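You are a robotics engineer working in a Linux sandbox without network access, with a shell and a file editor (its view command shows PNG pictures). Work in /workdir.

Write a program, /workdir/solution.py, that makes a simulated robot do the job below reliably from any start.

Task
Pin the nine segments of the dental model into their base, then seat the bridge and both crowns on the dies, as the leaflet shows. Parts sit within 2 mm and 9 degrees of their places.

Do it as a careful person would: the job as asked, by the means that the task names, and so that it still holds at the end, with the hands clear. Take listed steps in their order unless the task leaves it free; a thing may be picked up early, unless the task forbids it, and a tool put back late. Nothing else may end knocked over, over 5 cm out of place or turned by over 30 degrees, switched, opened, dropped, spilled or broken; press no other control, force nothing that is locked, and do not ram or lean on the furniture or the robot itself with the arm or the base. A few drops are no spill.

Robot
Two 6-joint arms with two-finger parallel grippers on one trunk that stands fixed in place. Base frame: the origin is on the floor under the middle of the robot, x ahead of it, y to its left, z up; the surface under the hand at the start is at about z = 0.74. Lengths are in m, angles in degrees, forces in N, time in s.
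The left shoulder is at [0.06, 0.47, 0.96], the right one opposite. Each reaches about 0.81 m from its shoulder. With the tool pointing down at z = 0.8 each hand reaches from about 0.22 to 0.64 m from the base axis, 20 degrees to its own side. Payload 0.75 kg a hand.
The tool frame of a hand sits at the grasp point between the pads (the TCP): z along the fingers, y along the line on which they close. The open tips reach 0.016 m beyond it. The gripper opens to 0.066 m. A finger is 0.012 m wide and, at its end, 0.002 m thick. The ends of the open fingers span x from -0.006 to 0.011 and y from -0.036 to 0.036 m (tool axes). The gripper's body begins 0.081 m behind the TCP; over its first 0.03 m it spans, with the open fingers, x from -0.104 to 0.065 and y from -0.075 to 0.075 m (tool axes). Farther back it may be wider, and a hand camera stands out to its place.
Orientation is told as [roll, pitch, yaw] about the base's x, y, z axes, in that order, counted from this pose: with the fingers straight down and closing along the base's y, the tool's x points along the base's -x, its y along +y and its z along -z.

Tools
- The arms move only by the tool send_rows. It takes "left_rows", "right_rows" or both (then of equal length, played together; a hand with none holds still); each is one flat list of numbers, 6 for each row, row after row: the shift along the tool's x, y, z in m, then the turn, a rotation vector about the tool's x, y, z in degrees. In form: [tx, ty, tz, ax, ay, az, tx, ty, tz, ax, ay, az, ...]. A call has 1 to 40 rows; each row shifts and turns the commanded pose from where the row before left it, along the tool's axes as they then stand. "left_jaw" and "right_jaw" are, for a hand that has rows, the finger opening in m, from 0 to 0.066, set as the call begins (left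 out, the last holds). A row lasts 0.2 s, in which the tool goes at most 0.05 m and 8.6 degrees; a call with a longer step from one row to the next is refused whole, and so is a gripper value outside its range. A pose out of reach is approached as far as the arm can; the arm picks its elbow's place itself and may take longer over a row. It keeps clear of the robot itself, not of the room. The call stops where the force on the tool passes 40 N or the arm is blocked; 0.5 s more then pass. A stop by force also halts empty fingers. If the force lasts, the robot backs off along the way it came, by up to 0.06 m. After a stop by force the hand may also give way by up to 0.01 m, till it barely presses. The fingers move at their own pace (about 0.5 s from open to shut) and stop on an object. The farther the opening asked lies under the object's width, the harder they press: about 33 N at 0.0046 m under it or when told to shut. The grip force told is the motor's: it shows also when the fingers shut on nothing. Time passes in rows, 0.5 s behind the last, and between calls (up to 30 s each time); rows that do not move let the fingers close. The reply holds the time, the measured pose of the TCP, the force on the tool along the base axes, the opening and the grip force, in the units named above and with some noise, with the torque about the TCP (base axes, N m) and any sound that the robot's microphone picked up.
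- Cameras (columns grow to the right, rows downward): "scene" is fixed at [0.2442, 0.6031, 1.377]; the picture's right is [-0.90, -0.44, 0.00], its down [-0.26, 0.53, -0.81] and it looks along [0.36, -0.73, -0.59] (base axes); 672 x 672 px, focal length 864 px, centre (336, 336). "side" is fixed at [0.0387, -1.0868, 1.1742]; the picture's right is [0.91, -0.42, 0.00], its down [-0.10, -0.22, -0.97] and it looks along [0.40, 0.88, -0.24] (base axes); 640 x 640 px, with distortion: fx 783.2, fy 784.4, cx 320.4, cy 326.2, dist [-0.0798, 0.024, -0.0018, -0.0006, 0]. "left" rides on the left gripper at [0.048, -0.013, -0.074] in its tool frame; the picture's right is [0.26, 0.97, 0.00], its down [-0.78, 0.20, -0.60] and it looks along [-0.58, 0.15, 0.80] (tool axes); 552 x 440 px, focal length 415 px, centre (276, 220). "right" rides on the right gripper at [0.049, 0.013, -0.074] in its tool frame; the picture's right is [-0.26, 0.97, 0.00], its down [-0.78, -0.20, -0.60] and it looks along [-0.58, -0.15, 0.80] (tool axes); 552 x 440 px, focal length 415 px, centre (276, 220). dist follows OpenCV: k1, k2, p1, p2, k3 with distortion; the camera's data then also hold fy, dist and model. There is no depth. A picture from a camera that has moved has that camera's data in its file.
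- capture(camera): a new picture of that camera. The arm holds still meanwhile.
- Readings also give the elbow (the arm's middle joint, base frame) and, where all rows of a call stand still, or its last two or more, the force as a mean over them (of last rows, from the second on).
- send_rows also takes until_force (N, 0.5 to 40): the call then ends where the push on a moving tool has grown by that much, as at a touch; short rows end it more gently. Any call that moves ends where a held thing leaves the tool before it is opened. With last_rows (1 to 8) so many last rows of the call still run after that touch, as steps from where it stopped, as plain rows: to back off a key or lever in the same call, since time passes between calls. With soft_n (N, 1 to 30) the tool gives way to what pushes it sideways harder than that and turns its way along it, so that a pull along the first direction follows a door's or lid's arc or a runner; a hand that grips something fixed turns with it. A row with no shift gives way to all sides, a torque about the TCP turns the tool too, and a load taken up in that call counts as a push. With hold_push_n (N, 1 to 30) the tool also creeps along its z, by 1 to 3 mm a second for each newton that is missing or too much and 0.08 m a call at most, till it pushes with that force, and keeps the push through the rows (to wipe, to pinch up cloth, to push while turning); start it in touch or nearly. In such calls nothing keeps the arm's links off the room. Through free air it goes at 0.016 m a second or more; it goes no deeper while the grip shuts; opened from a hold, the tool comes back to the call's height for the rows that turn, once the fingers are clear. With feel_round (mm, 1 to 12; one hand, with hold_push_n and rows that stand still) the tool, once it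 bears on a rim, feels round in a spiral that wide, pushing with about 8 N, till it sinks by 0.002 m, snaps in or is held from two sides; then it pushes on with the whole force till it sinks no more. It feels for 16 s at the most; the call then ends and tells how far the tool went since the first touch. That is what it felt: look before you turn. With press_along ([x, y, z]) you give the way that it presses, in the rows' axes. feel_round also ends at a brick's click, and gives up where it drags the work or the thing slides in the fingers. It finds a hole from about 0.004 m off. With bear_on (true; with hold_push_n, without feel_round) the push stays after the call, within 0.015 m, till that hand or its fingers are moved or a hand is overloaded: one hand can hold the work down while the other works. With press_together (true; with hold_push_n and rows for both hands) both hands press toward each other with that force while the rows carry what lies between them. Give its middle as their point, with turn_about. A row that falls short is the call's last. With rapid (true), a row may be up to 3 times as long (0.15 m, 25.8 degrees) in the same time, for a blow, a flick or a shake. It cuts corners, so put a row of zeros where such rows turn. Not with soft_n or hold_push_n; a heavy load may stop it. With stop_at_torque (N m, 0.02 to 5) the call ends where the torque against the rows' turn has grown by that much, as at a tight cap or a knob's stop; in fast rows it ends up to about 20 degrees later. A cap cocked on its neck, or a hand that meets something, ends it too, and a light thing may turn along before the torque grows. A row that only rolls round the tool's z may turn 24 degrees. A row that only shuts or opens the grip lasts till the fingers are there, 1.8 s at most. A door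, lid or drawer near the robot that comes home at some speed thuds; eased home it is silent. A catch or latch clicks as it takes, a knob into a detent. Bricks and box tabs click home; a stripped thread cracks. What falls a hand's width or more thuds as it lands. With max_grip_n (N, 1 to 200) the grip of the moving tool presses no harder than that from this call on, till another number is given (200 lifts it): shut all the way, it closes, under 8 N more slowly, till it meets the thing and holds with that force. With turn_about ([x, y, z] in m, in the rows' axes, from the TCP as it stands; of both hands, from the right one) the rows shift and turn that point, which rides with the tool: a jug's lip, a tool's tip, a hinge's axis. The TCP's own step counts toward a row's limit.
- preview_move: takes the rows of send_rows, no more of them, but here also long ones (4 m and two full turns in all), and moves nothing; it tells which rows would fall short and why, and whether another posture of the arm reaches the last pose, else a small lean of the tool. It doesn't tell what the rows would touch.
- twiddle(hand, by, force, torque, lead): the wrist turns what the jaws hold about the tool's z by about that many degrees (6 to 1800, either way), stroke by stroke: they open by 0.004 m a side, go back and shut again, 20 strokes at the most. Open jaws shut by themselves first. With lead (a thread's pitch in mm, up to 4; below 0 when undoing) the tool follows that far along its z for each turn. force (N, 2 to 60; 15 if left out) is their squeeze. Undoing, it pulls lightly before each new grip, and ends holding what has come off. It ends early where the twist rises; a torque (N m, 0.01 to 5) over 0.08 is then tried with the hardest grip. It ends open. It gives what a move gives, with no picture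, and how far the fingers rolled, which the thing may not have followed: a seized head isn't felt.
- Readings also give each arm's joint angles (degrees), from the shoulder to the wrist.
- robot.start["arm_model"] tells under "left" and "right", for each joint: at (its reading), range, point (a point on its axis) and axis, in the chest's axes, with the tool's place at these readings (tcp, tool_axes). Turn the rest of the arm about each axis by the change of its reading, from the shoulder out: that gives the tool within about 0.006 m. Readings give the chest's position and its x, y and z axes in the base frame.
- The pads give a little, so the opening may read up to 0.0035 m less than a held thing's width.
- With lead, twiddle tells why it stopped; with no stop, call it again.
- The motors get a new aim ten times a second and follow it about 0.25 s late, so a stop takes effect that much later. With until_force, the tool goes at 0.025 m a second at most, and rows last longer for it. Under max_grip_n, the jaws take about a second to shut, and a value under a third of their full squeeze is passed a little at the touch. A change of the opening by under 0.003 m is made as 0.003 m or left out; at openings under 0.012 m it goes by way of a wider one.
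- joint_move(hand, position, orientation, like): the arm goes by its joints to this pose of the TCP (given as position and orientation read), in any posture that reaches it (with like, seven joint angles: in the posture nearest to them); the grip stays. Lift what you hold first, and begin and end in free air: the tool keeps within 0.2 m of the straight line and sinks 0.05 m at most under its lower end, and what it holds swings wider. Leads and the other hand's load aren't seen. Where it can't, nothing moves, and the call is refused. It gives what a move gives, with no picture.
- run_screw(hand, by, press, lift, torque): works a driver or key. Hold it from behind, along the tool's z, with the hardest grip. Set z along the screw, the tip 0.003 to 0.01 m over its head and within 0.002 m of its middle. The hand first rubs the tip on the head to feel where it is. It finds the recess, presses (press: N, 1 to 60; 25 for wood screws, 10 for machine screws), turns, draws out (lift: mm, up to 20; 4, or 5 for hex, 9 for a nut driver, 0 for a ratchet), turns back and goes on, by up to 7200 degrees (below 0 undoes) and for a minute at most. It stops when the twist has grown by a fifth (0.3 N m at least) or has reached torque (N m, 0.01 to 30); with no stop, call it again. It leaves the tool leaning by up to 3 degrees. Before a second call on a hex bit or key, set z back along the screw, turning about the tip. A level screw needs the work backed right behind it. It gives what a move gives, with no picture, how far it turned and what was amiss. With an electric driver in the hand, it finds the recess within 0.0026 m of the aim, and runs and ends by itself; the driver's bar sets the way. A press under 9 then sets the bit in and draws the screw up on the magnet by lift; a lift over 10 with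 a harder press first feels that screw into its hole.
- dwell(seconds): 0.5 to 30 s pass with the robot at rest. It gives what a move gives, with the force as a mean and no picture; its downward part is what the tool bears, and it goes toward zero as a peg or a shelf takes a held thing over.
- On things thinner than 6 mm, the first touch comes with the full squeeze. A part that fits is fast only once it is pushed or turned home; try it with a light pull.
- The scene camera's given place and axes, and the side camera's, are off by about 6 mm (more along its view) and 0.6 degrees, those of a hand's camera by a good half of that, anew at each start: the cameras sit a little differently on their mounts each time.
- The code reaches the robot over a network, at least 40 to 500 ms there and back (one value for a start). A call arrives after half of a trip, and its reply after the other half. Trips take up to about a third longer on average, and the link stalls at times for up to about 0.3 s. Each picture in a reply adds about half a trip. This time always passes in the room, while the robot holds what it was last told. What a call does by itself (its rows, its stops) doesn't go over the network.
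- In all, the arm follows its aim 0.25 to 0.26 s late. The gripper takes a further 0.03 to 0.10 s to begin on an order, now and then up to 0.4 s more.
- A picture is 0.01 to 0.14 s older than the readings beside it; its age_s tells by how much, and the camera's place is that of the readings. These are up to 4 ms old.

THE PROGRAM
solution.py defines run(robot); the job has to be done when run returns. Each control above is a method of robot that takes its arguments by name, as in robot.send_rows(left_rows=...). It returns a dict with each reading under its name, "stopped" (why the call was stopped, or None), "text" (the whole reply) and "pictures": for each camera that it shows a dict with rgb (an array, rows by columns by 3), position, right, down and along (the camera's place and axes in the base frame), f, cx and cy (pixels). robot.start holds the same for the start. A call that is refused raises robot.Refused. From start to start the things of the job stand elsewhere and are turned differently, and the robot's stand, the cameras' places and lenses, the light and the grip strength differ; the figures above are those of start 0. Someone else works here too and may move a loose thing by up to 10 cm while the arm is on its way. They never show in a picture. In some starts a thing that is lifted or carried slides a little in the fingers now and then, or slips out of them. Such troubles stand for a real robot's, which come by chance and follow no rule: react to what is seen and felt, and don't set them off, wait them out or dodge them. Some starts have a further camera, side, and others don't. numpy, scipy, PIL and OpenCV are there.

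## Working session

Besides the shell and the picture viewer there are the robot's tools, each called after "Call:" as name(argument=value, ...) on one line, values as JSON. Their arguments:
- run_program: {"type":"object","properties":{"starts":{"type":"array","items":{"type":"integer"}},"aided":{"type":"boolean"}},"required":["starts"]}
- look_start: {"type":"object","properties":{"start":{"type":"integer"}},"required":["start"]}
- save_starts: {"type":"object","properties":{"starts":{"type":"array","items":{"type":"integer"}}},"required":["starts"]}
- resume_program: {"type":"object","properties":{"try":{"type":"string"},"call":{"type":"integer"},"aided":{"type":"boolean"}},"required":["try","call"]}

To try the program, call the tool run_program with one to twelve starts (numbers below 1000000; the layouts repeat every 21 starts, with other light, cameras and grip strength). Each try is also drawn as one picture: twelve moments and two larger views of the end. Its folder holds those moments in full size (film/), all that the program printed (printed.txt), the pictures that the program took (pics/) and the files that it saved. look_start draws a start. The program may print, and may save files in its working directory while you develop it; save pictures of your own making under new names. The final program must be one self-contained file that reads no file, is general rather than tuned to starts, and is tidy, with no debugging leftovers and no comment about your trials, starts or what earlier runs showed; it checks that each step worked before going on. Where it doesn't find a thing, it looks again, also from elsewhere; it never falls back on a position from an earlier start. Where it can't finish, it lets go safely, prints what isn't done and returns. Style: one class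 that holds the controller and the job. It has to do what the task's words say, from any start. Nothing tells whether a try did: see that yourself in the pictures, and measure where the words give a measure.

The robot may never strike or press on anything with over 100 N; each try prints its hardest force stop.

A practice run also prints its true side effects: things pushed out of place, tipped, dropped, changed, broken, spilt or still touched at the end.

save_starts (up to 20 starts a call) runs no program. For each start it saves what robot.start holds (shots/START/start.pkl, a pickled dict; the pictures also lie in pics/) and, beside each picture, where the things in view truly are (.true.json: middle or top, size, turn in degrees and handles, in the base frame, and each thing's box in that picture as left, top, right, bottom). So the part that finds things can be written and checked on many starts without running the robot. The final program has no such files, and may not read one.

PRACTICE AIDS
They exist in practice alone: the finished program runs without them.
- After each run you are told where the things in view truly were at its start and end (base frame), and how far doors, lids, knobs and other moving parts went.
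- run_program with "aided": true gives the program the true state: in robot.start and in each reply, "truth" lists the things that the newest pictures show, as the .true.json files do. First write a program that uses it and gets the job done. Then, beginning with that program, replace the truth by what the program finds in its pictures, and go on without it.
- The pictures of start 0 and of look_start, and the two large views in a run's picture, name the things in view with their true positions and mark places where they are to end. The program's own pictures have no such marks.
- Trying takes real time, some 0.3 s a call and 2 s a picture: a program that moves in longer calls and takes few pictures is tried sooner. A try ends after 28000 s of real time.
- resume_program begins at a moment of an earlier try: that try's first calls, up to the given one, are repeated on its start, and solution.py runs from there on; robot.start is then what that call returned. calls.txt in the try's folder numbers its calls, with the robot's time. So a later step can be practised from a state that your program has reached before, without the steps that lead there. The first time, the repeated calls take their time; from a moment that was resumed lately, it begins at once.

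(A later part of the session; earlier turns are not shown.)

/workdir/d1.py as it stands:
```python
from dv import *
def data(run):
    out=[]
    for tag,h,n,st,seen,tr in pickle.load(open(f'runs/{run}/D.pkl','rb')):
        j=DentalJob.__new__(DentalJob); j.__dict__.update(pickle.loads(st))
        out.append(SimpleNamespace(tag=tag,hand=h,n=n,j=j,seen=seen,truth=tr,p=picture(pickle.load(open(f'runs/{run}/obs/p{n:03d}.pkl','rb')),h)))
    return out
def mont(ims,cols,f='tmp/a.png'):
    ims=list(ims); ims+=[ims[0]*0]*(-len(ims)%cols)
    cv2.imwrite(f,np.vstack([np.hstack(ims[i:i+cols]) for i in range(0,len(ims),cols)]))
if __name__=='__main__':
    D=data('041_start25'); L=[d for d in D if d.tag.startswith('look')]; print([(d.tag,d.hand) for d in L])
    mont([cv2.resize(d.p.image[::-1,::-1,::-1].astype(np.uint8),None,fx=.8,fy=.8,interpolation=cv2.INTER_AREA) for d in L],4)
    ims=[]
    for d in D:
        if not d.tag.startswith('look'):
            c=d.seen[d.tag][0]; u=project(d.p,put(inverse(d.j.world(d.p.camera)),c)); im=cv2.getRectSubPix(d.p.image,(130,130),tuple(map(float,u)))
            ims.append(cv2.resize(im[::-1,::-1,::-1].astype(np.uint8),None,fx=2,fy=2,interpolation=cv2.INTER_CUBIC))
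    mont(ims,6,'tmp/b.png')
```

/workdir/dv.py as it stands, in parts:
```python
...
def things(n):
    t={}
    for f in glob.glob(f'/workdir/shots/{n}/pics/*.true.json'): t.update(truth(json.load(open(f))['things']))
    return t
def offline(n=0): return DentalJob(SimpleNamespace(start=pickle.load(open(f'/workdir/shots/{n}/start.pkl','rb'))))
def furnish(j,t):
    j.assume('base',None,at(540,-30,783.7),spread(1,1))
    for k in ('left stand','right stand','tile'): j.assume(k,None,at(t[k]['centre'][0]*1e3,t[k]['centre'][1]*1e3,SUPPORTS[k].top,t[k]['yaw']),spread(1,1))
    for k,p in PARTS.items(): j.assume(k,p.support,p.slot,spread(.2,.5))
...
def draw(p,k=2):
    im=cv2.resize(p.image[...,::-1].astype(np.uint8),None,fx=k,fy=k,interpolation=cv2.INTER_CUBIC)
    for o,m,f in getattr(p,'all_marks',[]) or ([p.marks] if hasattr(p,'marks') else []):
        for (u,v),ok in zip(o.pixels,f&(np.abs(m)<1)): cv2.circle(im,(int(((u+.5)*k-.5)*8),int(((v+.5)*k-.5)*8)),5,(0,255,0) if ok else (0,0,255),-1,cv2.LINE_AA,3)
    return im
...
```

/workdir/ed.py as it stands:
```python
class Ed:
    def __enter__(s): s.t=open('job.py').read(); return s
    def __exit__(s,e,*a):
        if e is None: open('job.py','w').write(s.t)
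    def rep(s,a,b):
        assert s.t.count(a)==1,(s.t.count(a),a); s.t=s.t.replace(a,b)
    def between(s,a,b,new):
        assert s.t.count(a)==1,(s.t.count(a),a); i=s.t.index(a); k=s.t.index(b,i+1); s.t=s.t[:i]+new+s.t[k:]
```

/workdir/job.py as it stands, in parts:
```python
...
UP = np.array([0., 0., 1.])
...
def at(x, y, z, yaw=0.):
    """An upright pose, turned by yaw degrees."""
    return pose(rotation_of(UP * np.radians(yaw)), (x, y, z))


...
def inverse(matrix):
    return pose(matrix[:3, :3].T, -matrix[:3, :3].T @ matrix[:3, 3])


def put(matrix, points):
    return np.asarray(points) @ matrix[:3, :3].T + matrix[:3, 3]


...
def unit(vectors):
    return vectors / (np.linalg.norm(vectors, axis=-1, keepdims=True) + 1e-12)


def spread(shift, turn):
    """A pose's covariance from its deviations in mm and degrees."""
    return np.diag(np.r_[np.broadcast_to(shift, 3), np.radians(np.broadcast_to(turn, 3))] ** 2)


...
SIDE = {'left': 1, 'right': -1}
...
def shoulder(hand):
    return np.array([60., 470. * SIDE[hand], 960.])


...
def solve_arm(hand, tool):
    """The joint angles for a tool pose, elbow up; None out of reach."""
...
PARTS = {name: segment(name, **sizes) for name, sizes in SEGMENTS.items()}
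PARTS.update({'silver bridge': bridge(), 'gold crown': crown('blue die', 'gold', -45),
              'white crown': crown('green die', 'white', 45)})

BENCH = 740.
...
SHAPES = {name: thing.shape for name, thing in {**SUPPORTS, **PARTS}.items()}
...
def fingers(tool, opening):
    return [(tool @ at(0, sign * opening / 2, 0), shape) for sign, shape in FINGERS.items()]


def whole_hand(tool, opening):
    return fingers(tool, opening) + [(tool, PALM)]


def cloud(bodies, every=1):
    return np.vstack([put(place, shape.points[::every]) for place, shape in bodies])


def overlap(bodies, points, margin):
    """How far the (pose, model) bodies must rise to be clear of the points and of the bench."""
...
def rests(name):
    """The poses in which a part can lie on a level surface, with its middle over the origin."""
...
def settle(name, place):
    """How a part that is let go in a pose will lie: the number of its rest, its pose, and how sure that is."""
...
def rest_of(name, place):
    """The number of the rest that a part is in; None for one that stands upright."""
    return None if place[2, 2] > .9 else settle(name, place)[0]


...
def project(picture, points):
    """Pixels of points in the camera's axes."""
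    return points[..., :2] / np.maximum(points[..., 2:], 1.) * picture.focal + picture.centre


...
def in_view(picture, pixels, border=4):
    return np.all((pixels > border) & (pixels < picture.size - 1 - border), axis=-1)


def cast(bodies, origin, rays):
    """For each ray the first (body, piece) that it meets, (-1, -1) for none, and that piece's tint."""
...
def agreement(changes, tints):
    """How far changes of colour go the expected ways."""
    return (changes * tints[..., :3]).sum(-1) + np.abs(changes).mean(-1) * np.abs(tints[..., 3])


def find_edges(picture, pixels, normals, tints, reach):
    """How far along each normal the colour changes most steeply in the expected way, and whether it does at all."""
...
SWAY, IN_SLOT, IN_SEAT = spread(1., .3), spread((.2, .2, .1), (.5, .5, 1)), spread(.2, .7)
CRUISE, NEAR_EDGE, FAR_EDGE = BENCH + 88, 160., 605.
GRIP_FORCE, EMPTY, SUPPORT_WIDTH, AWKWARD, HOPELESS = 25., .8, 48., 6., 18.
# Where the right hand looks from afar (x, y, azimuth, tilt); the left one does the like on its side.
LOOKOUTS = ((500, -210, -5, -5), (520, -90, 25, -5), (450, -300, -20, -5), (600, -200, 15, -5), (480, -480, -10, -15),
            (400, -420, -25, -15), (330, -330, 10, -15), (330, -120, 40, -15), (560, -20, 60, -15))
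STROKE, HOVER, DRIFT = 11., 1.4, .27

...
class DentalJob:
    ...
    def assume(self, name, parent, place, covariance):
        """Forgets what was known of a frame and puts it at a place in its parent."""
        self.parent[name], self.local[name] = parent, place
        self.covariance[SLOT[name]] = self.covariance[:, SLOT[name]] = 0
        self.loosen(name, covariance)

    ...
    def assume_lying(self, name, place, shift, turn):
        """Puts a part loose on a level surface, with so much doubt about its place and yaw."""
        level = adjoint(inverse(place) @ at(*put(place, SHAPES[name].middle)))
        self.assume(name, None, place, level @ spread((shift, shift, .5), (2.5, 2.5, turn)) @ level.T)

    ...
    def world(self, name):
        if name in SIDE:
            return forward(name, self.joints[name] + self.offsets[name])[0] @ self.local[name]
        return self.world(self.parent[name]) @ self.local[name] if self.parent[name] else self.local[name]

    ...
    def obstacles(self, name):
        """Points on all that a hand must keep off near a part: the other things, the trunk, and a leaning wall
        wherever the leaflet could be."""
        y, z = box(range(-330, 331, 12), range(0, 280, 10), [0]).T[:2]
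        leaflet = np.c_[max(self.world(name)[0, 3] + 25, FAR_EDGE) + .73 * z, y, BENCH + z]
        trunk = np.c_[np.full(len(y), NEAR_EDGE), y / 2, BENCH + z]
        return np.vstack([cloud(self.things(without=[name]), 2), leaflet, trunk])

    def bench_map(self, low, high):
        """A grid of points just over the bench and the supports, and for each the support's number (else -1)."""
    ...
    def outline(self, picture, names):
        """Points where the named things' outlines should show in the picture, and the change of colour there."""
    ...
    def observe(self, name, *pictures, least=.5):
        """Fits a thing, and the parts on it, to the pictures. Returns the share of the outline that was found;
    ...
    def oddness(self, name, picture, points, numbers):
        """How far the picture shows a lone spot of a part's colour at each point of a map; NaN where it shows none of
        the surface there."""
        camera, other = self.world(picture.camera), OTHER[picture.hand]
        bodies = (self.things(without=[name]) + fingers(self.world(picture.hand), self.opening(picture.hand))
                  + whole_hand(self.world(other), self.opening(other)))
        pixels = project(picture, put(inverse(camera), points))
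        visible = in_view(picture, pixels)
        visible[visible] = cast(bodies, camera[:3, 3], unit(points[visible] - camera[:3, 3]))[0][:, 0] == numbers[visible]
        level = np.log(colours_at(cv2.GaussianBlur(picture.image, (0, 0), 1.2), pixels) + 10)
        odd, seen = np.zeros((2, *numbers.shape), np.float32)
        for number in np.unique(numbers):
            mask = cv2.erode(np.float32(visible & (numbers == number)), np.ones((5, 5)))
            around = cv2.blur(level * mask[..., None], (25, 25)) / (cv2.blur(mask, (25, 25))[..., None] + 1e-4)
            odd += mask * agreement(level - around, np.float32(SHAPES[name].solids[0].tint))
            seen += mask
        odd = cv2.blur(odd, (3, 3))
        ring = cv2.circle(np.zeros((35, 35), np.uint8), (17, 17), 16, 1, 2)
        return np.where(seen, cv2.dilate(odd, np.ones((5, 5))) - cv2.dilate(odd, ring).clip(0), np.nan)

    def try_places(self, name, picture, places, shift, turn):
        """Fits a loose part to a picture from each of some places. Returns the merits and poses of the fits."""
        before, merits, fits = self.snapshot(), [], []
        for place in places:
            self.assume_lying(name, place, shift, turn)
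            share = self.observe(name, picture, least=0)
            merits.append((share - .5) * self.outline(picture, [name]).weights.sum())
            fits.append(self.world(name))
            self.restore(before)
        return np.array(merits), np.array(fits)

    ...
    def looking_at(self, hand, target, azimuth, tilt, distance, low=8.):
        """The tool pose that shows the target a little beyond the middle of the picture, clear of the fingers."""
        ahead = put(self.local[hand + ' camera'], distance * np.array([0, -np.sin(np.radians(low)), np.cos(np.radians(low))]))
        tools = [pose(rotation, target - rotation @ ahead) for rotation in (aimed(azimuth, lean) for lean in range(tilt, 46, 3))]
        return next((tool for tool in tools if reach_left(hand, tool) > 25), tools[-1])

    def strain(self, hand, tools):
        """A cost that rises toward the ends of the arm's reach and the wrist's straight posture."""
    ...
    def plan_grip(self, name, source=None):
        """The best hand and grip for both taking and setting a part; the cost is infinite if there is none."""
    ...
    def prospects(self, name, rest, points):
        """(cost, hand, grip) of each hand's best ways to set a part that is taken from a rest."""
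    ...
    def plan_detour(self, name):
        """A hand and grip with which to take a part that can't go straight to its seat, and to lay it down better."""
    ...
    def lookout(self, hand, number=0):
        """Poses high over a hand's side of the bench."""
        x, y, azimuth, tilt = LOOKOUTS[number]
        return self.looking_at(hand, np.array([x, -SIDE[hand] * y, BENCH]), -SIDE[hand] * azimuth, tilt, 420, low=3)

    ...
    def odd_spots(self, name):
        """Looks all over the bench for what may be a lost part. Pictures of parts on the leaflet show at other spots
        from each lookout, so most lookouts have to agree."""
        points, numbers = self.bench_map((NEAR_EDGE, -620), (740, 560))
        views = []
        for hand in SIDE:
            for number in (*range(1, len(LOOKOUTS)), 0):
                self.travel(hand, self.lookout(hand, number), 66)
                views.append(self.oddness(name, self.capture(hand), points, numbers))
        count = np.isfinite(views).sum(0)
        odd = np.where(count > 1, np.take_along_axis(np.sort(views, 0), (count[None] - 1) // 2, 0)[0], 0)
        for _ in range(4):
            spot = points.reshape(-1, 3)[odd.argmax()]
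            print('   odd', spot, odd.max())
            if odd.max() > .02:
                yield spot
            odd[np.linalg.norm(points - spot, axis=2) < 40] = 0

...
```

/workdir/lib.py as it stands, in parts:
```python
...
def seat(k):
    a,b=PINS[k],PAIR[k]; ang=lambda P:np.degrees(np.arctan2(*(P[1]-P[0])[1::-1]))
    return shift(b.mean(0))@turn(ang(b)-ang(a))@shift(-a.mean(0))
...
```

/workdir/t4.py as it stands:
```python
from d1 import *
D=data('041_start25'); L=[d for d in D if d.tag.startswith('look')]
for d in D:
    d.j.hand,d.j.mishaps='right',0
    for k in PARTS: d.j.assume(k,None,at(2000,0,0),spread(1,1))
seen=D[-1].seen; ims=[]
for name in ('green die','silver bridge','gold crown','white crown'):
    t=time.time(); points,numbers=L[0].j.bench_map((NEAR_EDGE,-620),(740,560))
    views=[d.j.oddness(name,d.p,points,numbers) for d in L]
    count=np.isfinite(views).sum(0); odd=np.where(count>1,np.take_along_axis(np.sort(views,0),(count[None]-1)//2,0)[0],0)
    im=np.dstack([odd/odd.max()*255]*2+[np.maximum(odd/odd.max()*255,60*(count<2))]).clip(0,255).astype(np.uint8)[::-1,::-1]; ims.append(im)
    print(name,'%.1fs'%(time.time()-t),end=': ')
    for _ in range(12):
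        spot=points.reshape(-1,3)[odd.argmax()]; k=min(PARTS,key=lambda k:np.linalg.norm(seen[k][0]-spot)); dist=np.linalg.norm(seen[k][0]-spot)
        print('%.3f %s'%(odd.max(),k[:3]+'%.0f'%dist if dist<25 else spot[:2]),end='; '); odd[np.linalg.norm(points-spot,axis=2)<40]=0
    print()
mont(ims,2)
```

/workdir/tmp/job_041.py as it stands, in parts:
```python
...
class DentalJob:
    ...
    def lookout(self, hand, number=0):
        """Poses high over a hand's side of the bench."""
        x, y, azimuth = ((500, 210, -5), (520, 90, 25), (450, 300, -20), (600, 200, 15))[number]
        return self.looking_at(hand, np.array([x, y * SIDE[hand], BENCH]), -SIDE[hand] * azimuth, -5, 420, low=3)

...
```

View /workdir/tmp/a.png

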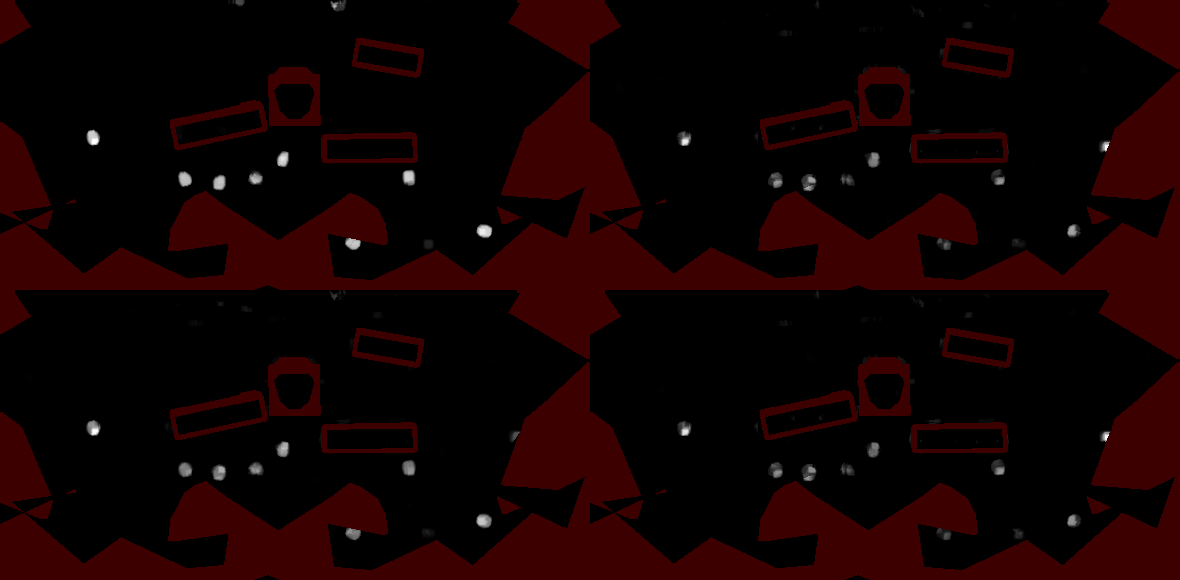

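```bash
cd /workdir && cat > t5.py <<'E'
from dv import *
j=offline(0); furnish(j,things(0)); j.mishaps=0
x,y=np.meshgrid(np.arange(180,740,12.),np.arange(-620,621,12.),indexing='ij'); P=np.dstack([x,y,x*0+745]).reshape(-1,3)
r=np.minimum(*[np.linalg.norm((P-shoulder(h))[:,:2],axis=1) for h in SIDE]); P=P[(r<750)&(r>190)&(np.abs(P[:,1])<590)]
pic=SimpleNamespace(focal=415,centre=np.array([276,220]),size=np.array([552,440]))
obs=j.obstacles('white crown')
def cover(L):
    c=np.zeros(len(P),int)
    for h in SIDE:
        x,y,az,tilt=L; T=j.looking_at(h,np.array([x,-SIDE[h]*y,BENCH]),-SIDE[h]*az,tilt,420,low=3)
        if j.strain(h,[T])>4 or np.linalg.norm((put(T,(0,0,-150))-shoulder(h))[:2])<250 or overlap(whole_hand(T,66),obs,30)>0: return None
        if (cloud(whole_hand(T,66))[:,1]*SIDE[h]).min()<-30: return None
        C=T@j.local[h+' camera']; v=in_view(pic,project(pic,put(inverse(C),P)),20)&(np.linalg.norm(P-C[:3,3],axis=1)<650)
        v[v]=cast(fingers(T,56),C[:3,3],unit(P[v]-C[:3,3]))[0][:,0]<0; c+=v
    return c
have=[l for l in LOOKOUTS[:4]]; 
def cov0(L):
    c=np.zeros(len(P),int)
    for h in SIDE:
        x,y,az,tilt=L; T=j.looking_at(h,np.array([x,-SIDE[h]*y,BENCH]),-SIDE[h]*az,tilt,420,low=3); C=T@j.local[h+' camera']; v=in_view(pic,project(pic,put(inverse(C),P)),20)
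        v[v]=cast(fingers(T,56),C[:3,3],unit(P[v]-C[:3,3]))[0][:,0]<0; c+=v
    return c
C=sum(cov0(l) for l in have)
cands={L:cover(L) for L in product(range(200,601,50),range(-550,1,75),range(-60,101,20),(-30,-20,-5))}; cands={k:v for k,v in cands.items() if v is not None}; print(len(cands))
val=lambda c:np.array([0,.4,1,1.15,1.2])[np.minimum(c,4)].mean()
for i in range(7):
    L=max(cands,key=lambda k:val(C+cands[k])); C=C+cands.pop(L); T=j.looking_at('right',np.array([L[0],L[1],BENCH]),L[2],L[3],420,low=3); print(L,(C>0).mean().round(3),(C>1).mean().round(3),(C>2).mean().round(3),T[:3,3],np.degrees(solve_arm('right',T)).round())
    if i==4: print(P[C<2][:,:2][P[C<2][:,1]<=0].astype(int).tolist()[::4])
E
python t5.py
```

```text
1116
(350, -325, -60, -5) 0.893 0.7 0.437 [ 314.91 -170.45 1030.7 ] [ 47.   6.  89.   5.  84. 107.]
(200, -100, 60, -5) 0.992 0.852 0.508 [  83.7  -207.66 1030.7 ] [ 83. -15. 112.   2.  88.  23.]
(450, -475, 0, -5) 0.996 0.971 0.683 [ 298.61 -428.11 1030.7 ] [  9. -19. 115.   1.  88.   9.]
(350, -400, 100, -5) 0.997 0.987 0.864 [ 330.11 -557.23 1030.7 ] [ -15.  -15.  112.   -5.   81. -114.]
(450, -550, 40, -5) 0.997 0.993 0.912 [ 303.89 -611.39 1030.7 ] [-27. -13. 110.  -5.  85. -66.]
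[[204, -344], [228, -560], [240, -548], [504, -80]]
(350, -100, 20, -20) 0.997 0.995 0.974 [ 267.25  -80.22 1059.98] [ 57.  29.  50.  13. 116.  41.]
(300, -475, 100, -5) 1.0 0.997 0.984 [ 280.11 -632.23 1030.7 ] [ -34.  -18.  115.   -4.   80. -133.]
```

```bash
cd /workdir && sed -i 's/if (cloud(whole_hand(T,66))\[:,1\]\*SIDE\[h\]).min()<-30: return None/H=cloud(whole_hand(T,66))\n        if (H[:,1]*SIDE[h]).min()<0 or (H[:,1]*SIDE[h]).max()>530 or H[:,0].min()<90: return None/' t5.py && python t5.py
```

```text
807
(350, -325, -60, -5) 0.893 0.7 0.437 [ 314.91 -170.45 1030.7 ] [ 47.   6.  89.   5.  84. 107.]
(300, -25, 80, -5) 0.991 0.848 0.488 [ 227.53 -165.95 1030.7 ] [ 62.   1.  95.  -2.  89. -18.]
(450, -475, 0, -5) 0.995 0.967 0.662 [ 298.61 -428.11 1030.7 ] [  9. -19. 115.   1.  88.   9.]
(300, -250, -60, -5) 1.0 0.989 0.84 [ 264.91  -95.45 1030.7 ] [ 59.  11.  81.   4.  85. 119.]
(450, -475, -20, -5) 1.0 0.997 0.89 [ 323.78 -379.16 1030.7 ] [ 17. -12. 109.   3.  87.  37.]
[[204, -344], [396, -584]]
(350, -175, 0, -20) 1.0 0.998 0.968 [ 279.01 -128.11 1059.98] [ 50.  17.  69.  16. 106.  53.]
(400, -250, 100, -5) 1.0 0.999 0.984 [ 380.11 -407.23 1030.7 ] [ 14.  -6. 103.  -5.  84. -85.]
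```

```bash
cd /workdir && python - <<'E'
from ed import Ed
with Ed() as e:
    e.between("# Where the right hand looks from afar","STROKE, HOVER","""# Where the right hand looks from afar (x, y, azimuth); the left one does the like on its side.
LOOKOUTS = ((500, -210, -5), (520, -90, 25), (450, -300, -20), (600, -200, 15), (300, -25, 80), (300, -250, -60),
            (350, -325, -60), (450, -475, -20), (450, -475, 0))
""")
    e.rep("        x, y, azimuth, tilt = LOOKOUTS[number]\n","        x, y, azimuth = LOOKOUTS[number]\n")
    e.rep("-SIDE[hand] * azimuth, tilt, 420, low=3)","-SIDE[hand] * azimuth, -5, 420, low=3)")
    e.between("        odd, seen = np.zeros((2, *numbers.shape), np.float32)","    def try_places(",'''        change, seen = np.zeros_like(level), np.zeros(numbers.shape, np.float32)
        for number in np.unique(numbers):
            mask = cv2.erode(np.float32(visible & (numbers == number)), np.ones((5, 5)))
            around = cv2.blur(level * mask[..., None], (25, 25)) / (cv2.blur(mask, (25, 25))[..., None] + 1e-4)
            change += mask[..., None] * (level - around) * (1 if number < 0 else .3)
            seen += mask
        odd = cv2.blur(agreement(change, np.float32(SHAPES[name].solids[0].tint)), (3, 3))
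        clutter = np.maximum(odd, .35 * cv2.blur(np.abs(change).mean(2), (3, 3)))
        ring = cv2.circle(np.zeros((35, 35), np.uint8), (17, 17), 16, 1, 2)
        return np.where(seen, cv2.dilate(odd, np.ones((5, 5))) - cv2.dilate(clutter, ring), np.nan)

''')
    e.rep("""        odd = np.where(count > 1, np.take_along_axis(np.sort(views, 0), (count[None] - 1) // 2, 0)[0], 0)
""","""        near = np.min([np.linalg.norm((points - shoulder(hand))[..., :2], axis=2) for hand in SIDE], 0) < ARM_SPAN
        odd = np.where(near & (count > 1), np.take_along_axis(np.sort(views, 0), count[None] // 3, 0)[0], 0)
""")
    e.rep("CRUISE, NEAR_EDGE, FAR_EDGE = BENCH + 88, 160., 605.","CRUISE, NEAR_EDGE, FAR_EDGE, ARM_SPAN = BENCH + 88, 160., 605., 760.")
E
sed -i 's|(count\[None\]-1)//2|count[None]//3|' t4.py; python t4.py
cat > t6.py <<'E'
from d1 import *
D=data('041_start25'); ims=[]
for d in D:
    d.j.hand,d.j.mishaps='right',0
    for k in PARTS: d.j.assume(k,None,at(2000,0,0),spread(1,1))
for name in list(PARTS)[1:]:
    V=[d for d in D if d.tag==name]; d=V[0]; j=d.j; t=time.time(); spot=np.r_[d.seen[name][0][:2]+(8,-6),745]
    points,numbers=j.bench_map(spot[:2]-80,spot[:2]+80)
    odd=cv2.GaussianBlur(np.nan_to_num(j.oddness(name,d.p,points,numbers)).clip(0),(0,0),3)
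    spot=points.reshape(-1,3)[np.argmax(odd*(np.linalg.norm(points-spot,axis=2)<50))]
    places=[at(*spot-5*UP,yaw)@rest for rest in rests(name) for yaw in range(0,360,24)]
    m,P=j.try_places(name,d.p,places,4,9); best=np.argsort(-m)[:14]
    d2=V[-1]; m2,P2=d2.j.try_places(name,d2.p,P[best],3,3); tot=m[best]+m2; o=np.argsort(-tot)
    cl=[(settle(name,p)[0],round(np.degrees(np.arctan2(*(p[1::-1,2] if abs(p[2,2])<.9 else p[1::-1,0])))/20)) for p in P2]; u=[]
    for i in o:
        if cl[i] not in [cl[k] for k in u]: u.append(i)
    d2.j.assume_lying(name,P2[o[0]],1.5,2); s=d2.j.observe(name,d2.p,least=0); out=d2.j.outline(d2.p,[name]); d2.p.marks=(out,*find_edges(d2.p,out.pixels,out.normals,out.tints,2))
    print(name[:6],'spot',(spot-d.seen[name][0])[:2],*['%s %.0f+%.0f'%(tuple(map(int,cl[i])),m[best][i],m2[i]) for i in u[:4]],'share %.2f'%s,'%.0fs'%(time.time()-t),flush=True)
    ims.append(cv2.getRectSubPix(draw(d2.p,3),(330,330),tuple(map(float,np.median(out.pixels,0)*3))))
mont(ims,4)
E
timeout 550 python t6.py
```

```text
green die 1.8s: 0.447 red9; 0.400 blu5; 0.375 pur5; 0.358 bar5; 0.342 gre7; 0.330 pre3; 0.324 can10; 0.309 [376.  52.]; 0.094 [ 724. -126.]; 0.052 whi7; 0.002 [566. 490.]; 0.001 [738. 350.]; 
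silver bridge 1.7s: 0.495 sil12; 0.467 red9; 0.317 blu11; 0.311 gre12; 0.299 bar7; 0.293 can5; 0.277 pur9; 0.209 pre2; 0.184 [378.  42.]; 0.091 [ 448. -276.]; 0.089 [444. -82.]; 0.089 whi9; 
gold crown 1.5s: 0.745 red10; 0.571 blu12; 0.555 pur6; 0.505 gre5; 0.434 [378.  44.]; 0.430 bar8; 0.417 can6; 0.397 pre16; 0.232 sil14; 0.104 whi6; 0.070 [464. 216.]; 0.068 [ 448. -276.]; 
white crown 1.9s: 0.205 sil12; 0.185 red10; 0.122 bar8; 0.119 blu12; 0.116 gre14; 0.114 can6; 0.101 pur9; 0.077 [378.  42.]; 0.068 pre5; 0.042 whi1; 0.038 [ 448. -276.]; 0.037 [444. -82.]; 
canine spot [2. 0.] (1, 1) 52+37 (0, 1) 15+20 (3, 2) 2+-11 (2, 2) -12+-10 share 0.82 24s
purple spot [4. 2.] (3, 8) 46+51 (2, 8) 17+14 (4, -6) 10+-10 (1, 8) -7+7 share 0.90 19s
premol spot [2. 6.] (1, 3) 52+49 (0, 2) 12+1 (0, 3) 7+4 (4, 2) -8+-13 share 0.86 22s
bare r spot [2. 2.] (0, 0) 47+40 (1, 0) 31+21 (2, 0) 5+16 (3, 0) 7+13 share 0.84 19s
blue d spot [0. 2.] (1, -6) 53+51 (0, -6) 40+34 (2, -6) 5+10 (4, 3) 6+2 share 0.92 19s
red di spot [-2. -2.] (2, -8) 45+51 (3, -8) 41+20 (4, -3) 20+-7 (1, -8) -5+6 share 0.95 22s
green  spot [0. 0.] (2, 8) 46+51 (3, 8) -2+23 (5, 8) 4+3 (1, 8) -2+7 share 0.89 25s
back m spot [ 4. 10.] (1, 6) 45+61 (0, 6) 5+8 (5, -7) 16+-6 (2, 6) -7+7 share 0.91 26s
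silver spot [-2.  4.] (1, 5) -0+5 (3, -8) -0+-1 (4, -9) 4+-8 (0, 5) -1+-5 share 0.58 25s
gold c spot [0. 4.] (1, 3) 24+24 (1, -6) 25+23 (1, -8) 24+24 (1, -1) 24+24 share 0.81 64s
white  spot [0. 4.] (0, -6) 21+11 (0, 8) 21+11 (0, 1) 21+11 (0, -5) 20+12 share 0.74 70s
```

View /workdir/tmp/a.png

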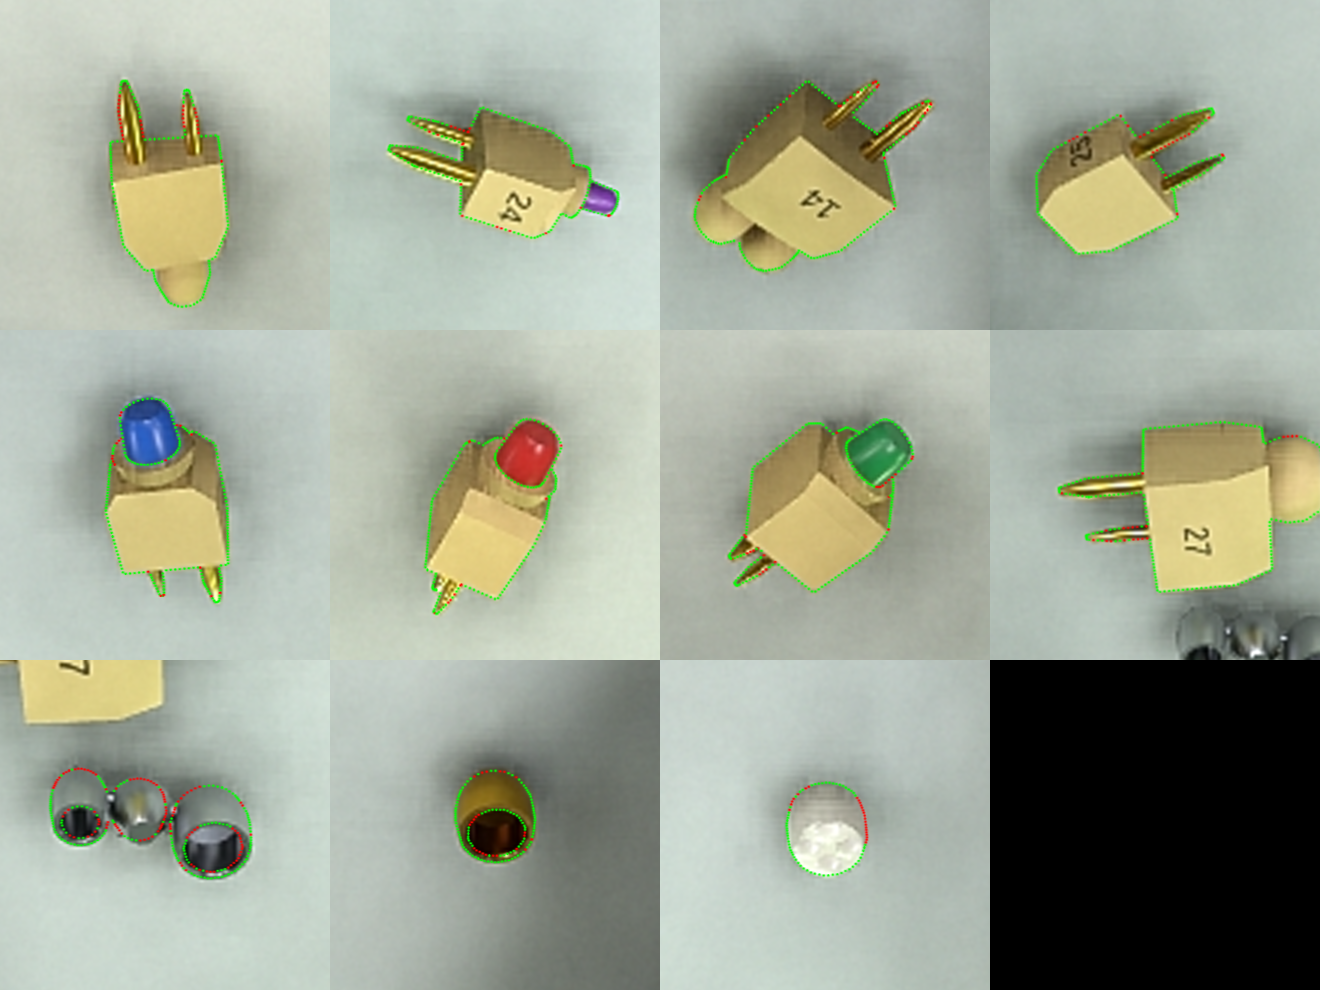

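```bash
cd /workdir && python - <<'E'
from ed import Ed
with Ed() as e:
    e.rep("merits.append((share - .5) * self.outline","merits.append((share - PARTS[name].least_share) * self.outline")
    e.rep("feet=np.c_[pins, (-11, -8.7)], free_side","feet=np.c_[pins, (-11, -8.7)], least_share=.5, free_side")
    e.rep("free_side=-1, give=np.array([.08, .25, .08]))","free_side=-1, give=np.array([.08, .25, .08]), least_share=.35)")
    e.rep("give=np.array([.2, .6, .8]))","give=np.array([.2, .6, .8]), least_share=.35)")
    e.rep("        best = np.argsort(-merits)[:14]\n","        best = [i for i in np.argsort(-merits) if merits[i] >= np.sort(merits.reshape(-1, 15)[i // 15])[-2]]\n")
    e.rep("return self.observe(name, picture, least=.5) > 0","return self.observe(name, picture, least=PARTS[name].least_share + .1) > 0")
E
cat > t7.py <<'E'
from dv import *
j=offline(4); furnish(j,things(4)); rng=np.random.default_rng(1)
def ang(T): return int(np.degrees(np.arctan2(T[1,2],T[0,2]))),int(np.degrees(np.arccos(-T[2,2])*-np.sign(T[2,0])))
for name,p in PARTS.items():
    if name[:3] in sys.argv[1:]:
      R=rests(name); print(name)
      for i,r in enumerate(R[:6]):
        j.assume_lying(name,at(380,-330,BENCH,rng.uniform(0,360))@r,1,1); t=time.time(); s='  down %s'%(-r[2,:3]).round(1)
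        pr=j.prospects(name,r,j.obstacles(name))
        for h in SIDE:
            q=[x for x in pr if x[1]==h]
            if q: s+=' %s %.1f%s'%(h[0],q[0][0],ang(p.seat@q[0][2].tool))
        for k in range(4):
            g=j.plan_grip(name)
            if g.cost<HOPELESS: s+=' | direct %s %.1f w%.1f %s->%s'%(g.hand[0],g.cost,g.grip.width,ang(j.world(name)@g.grip.tool),ang(p.seat@g.grip.tool)); break
            try: d=j.plan_detour(name)
            except Trouble as e: s+=' '+str(e); break
            s+=' | lay %s %.1f %s->%s rest %s'%(d.hand[0],d.cost,ang(j.world(name)@d.grip.tool),ang(d.tool),rest_of(name,d.rest)); j.assume_lying(name,d.rest,1,1)
        print(s,'%.0fs'%(time.time()-t),flush=True)
    j.assume(name,'base',p.seat,spread(.1,.1))
E
(timeout 570 python t7.py fro can pur pre bar > tmp/t7a.txt 2>&1 &); timeout 570 python t7.py blu gre bac sil whi > tmp/t7b.txt 2>&1; sleep 5; cat tmp/t7a.txt tmp/t7b.txt
```

```text
front teeth segment
  down [ 0.2 -0.9  0.4] | lay r 20.7 (79, -39)->(130, 74) rest 4 | direct l 8.1 w42.8 (-129, 48)->(-2, -44) 41s
  down [-0.2 -0.9  0.4] | lay r 23.8 (162, 41)->(-103, -33) rest 6 | lay r 23.4 (-167, -39)->(-52, -38) rest 6 | lay r 23.5 (-52, 42)->(115, 41) rest 6 | lay r 23.5 (115, 42)->(104, 41) rest 6 24s
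  down [ 0.2 -1.  -0. ] | lay r 19.2 (-158, -34)->(165, 69) rest 4 | direct r 2.4 w41.7 (128, 48)->(13, -42) 9s
  down [-0.2 -1.  -0. ] | lay r 19.6 (131, -35)->(104, 74) rest 4 | direct r 2.4 w41.7 (79, 48)->(13, -42) 13s
  down [ 0.  1. -0.] l 8.1(-2, -44) r 2.4(13, -42) | direct r 2.4 w41.7 (-67, 48)->(13, -42) 1s
  down [0.  0.9 0.3] r 17.0(12, -60) | lay r 6.5 (152, 19)->(132, 40) rest 4 | direct r 7.2 w38.9 (-62, 48)->(29, -44) 12s
canine segment
  down [-1.   0.1 -0. ] r 12.7(31, -40) | direct r 12.7 w13.7 (117, 48)->(31, -40) 2s
  down [ 1.   0.1 -0. ] | lay r 22.9 (-47, -39)->(123, 57) rest 0 | direct r 12.7 w13.7 (99, 48)->(31, -40) 9s
  down [ 0. -1. -0.] | lay r 18.4 (17, -34)->(-7, 25) rest 0 | direct r 12.7 w13.7 (107, 48)->(31, -40) 6s
  down [ 0.  1. -0.] l 8.6(-69, -44) | lay r 11.6 (9, -35)->(127, -32) rest 3 | direct l 11.4 w7.5 (-52, -39)->(-53, 51) 8s
  down [-0. -0.  1.] | lay r 12.9 (-178, -35)->(44, 53) rest 3 | direct l 10.3 w7.9 (-120, 42)->(-66, -49) 7s
purple die
  down [-1.   0.1 -0. ] | lay r 20.7 (13, -39)->(-61, 59) rest 1 | direct r 12.6 w13.8 (-53, 48)->(-23, -42) 10s
  down [ 1.   0.1 -0. ] l 11.1(-23, -42) r 12.6(-23, -42) | direct r 12.6 w13.8 (-61, 48)->(-23, -42) 1s
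  down [-0. -1. -0.] | lay r 18.1 (-76, -38)->(25, 17) rest 1 | lay l 12.5 (-33, 19)->(51, 18) rest 1 | direct l 11.1 w13.8 (51, 48)->(-23, -42) 19s
  down [-0.  1. -0.] r 11.7(62, -42) | direct r 11.7 w7.3 (-70, 47)->(62, -42) 1s
  down [-0. -0.  1.] | lay r 14.9 (163, -35)->(137, 50) rest 1 | lay l 12.7 (136, -20)->(44, -16) rest 1 | direct l 11.1 w13.8 (-135, 48)->(-23, -42) 18s
premolar segment
  down [-0.1 -1.  -0. ] r 12.2(93, -44) | lay r 13.8 (-146, -38)->(112, -30) rest 0 | direct r 13.6 w15.7 (142, 42)->(96, -49) 26s
blue die
  down [-1.   0.1 -0. ] l 10.7(-4, -49) r 6.8(8, -42) | direct r 8.5 w13.5 (4, -39)->(8, 51) 2s
  down [ 1.   0.1 -0. ] | lay r 14.8 (162, -35)->(80, 55) rest 0 | direct r 6.8 w13.6 (73, 48)->(8, -42) 9s
  down [ 0. -1. -0.] r 12.2(85, -44) | direct r 16.6 w10.7 (-113, 35)->(91, -56) 1s
  down [ 0.  1. -0.] l 10.3(-78, 51) | lay r 13.4 (-18, 34)->(43, 40) rest 3 | direct l 10.9 w6.1 (-136, 41)->(-78, -48) 9s
  down [-0. -0.  1.] | lay r 9.4 (-67, 48)->(137, -39) rest 0 | direct r 6.8 w13.6 (-42, 48)->(8, -42) 6s
green die
  down [ 1.   0.1 -0. ] | lay r 11.8 (-27, -35)->(103, 60) rest 1 | direct r 5.4 w9.7 (97, 48)->(0, -42) 11s
  down [-1.   0.1 -0. ] l 7.3(-12, -49) r 5.4(0, -42) | direct r 5.4 w9.7 (117, 48)->(0, -42) 1s
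  down [-0. -1. -0.] r 13.9(65, -49) | lay r 13.4 (42, -39)->(-40, 39) rest 1 | direct r 6.9 w6.3 (51, 42)->(0, -48) 9s
  down [-0.  1. -0.] l 8.4(-85, 51) | lay r 10.8 (-57, 35)->(-115, -37) rest 1 | direct r 7.2 w9.7 (151, 42)->(0, -48) 7s
  down [-0.5  0.6  0.6] | lay r 12.7 (-170, -39)->(121, 43) rest 1 | lay r 7.9 (144, 48)->(-66, 37) rest 1 | direct r 5.4 w9.7 (113, 48)->(0, -42) 13s
  down [-0. -0.  1.] | lay r 8.1 (91, 48)->(93, -36) rest 1 | direct r 5.4 w9.7 (-86, 48)->(0, -42) 5s
back molar segment
  down [-0. -1. -0.] l 17.1(-67, -49) | lay r 10.4 (-76, 35)->(-136, -29) rest 3 | direct r 2.6 w10.3 (133, 47)->(0, -42) 11s
  down [-0.  1. -0.] r 6.9(86, 51) | direct r 6.9 w10.5 (-61, -39)->(86, 51) 1s
  down [-1.   0.1 -0. ] | lay r 10.7 (178, -39)->(-42, 40) rest 1 | direct r 6.9 w10.5 (49, -39)->(86, 51) 5s
  down [1.  0.1 0. ] l 10.2(-28, -49) r 2.6(0, -42) | direct r 2.6 w10.3 (-70, 47)->(0, -42) 1s
  down [0.7 0.1 0.7] | lay r 5.5 (-31, -19)->(-119, 19) rest 3 | direct r 2.6 w10.3 (71, 47)->(0, -42) 5s
  down [-0. -0.  1.] | lay r 8.2 (48, -35)->(-55, 53) rest 3 | direct r 2.6 w10.3 (124, 47)->(0, -42) 5s
silver bridge
  down [-0. -0. -1.] l 4.1(-29, 45) r 2.2(5, 35) | direct r 2.4 w10.0 (165, 35)->(0, 35) 2s
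  down [-0. -0.  1.] | lay r 12.2 (73, -39)->(79, 64) rest None | direct r 2.2 w10.0 (104, 35)->(5, 35) 9s
  down [-0.1 -1.   0. ] | lay r 6.3 (-85, -19)->(-124, 47) rest None | direct r 2.5 w10.0 (-9, 40)->(0, 40) 7s
  down [-0.1  1.   0. ] r inf(75, -49) | lay r 5.6 (90, 19)->(-35, -39) rest None | direct r 2.2 w10.0 (-105, 35)->(5, 35) 7s
  down [ 1.  -0.   0.2] l 16.0(-19, -56) r 16.5(-19, -56) | direct r 16.5 w9.9 (-79, 48)->(-19, -56) 0s
white crown
  down [-0. -0. -1.] l 2.6(-15, 40) r 1.9(39, 35) | direct r 4.0 w10.0 (39, 29)->(49, 29) 5s
  down [-0. -0.  1.] | lay r 16.6 (173, -35)->(169, 19) rest 6 | lay r 13.3 (169, 20)->(68, 20) rest 6 | direct r 11.3 w9.7 (-111, 48)->(4, -43) 36s
  down [0.9 0.4 0. ] | lay r 4.2 (166, -39)->(151, 27) rest None | direct r 2.2 w10.0 (-10, 35)->(44, 35) 17s
  down [-0.9  0.4  0. ] l 13.8(-18, -43) r 21.9(-5, -51) | lay r 3.3 (80, 42)->(-53, -35) rest None | direct r 2.1 w10.0 (-5, 35)->(29, 35) 18s
  down [-0.7 -0.7  0. ] r 16.8(61, -51) | lay r 3.9 (14, -34)->(12, 40) rest None | direct l 2.8 w10.0 (-57, 40)->(-20, 40) 18s
  down [-0. -1.  0.] r 20.8(81, -51) | lay r 3.8 (-80, 42)->(-68, -30) rest None | direct r 1.9 w10.1 (-123, 35)->(39, 35) 13s
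```

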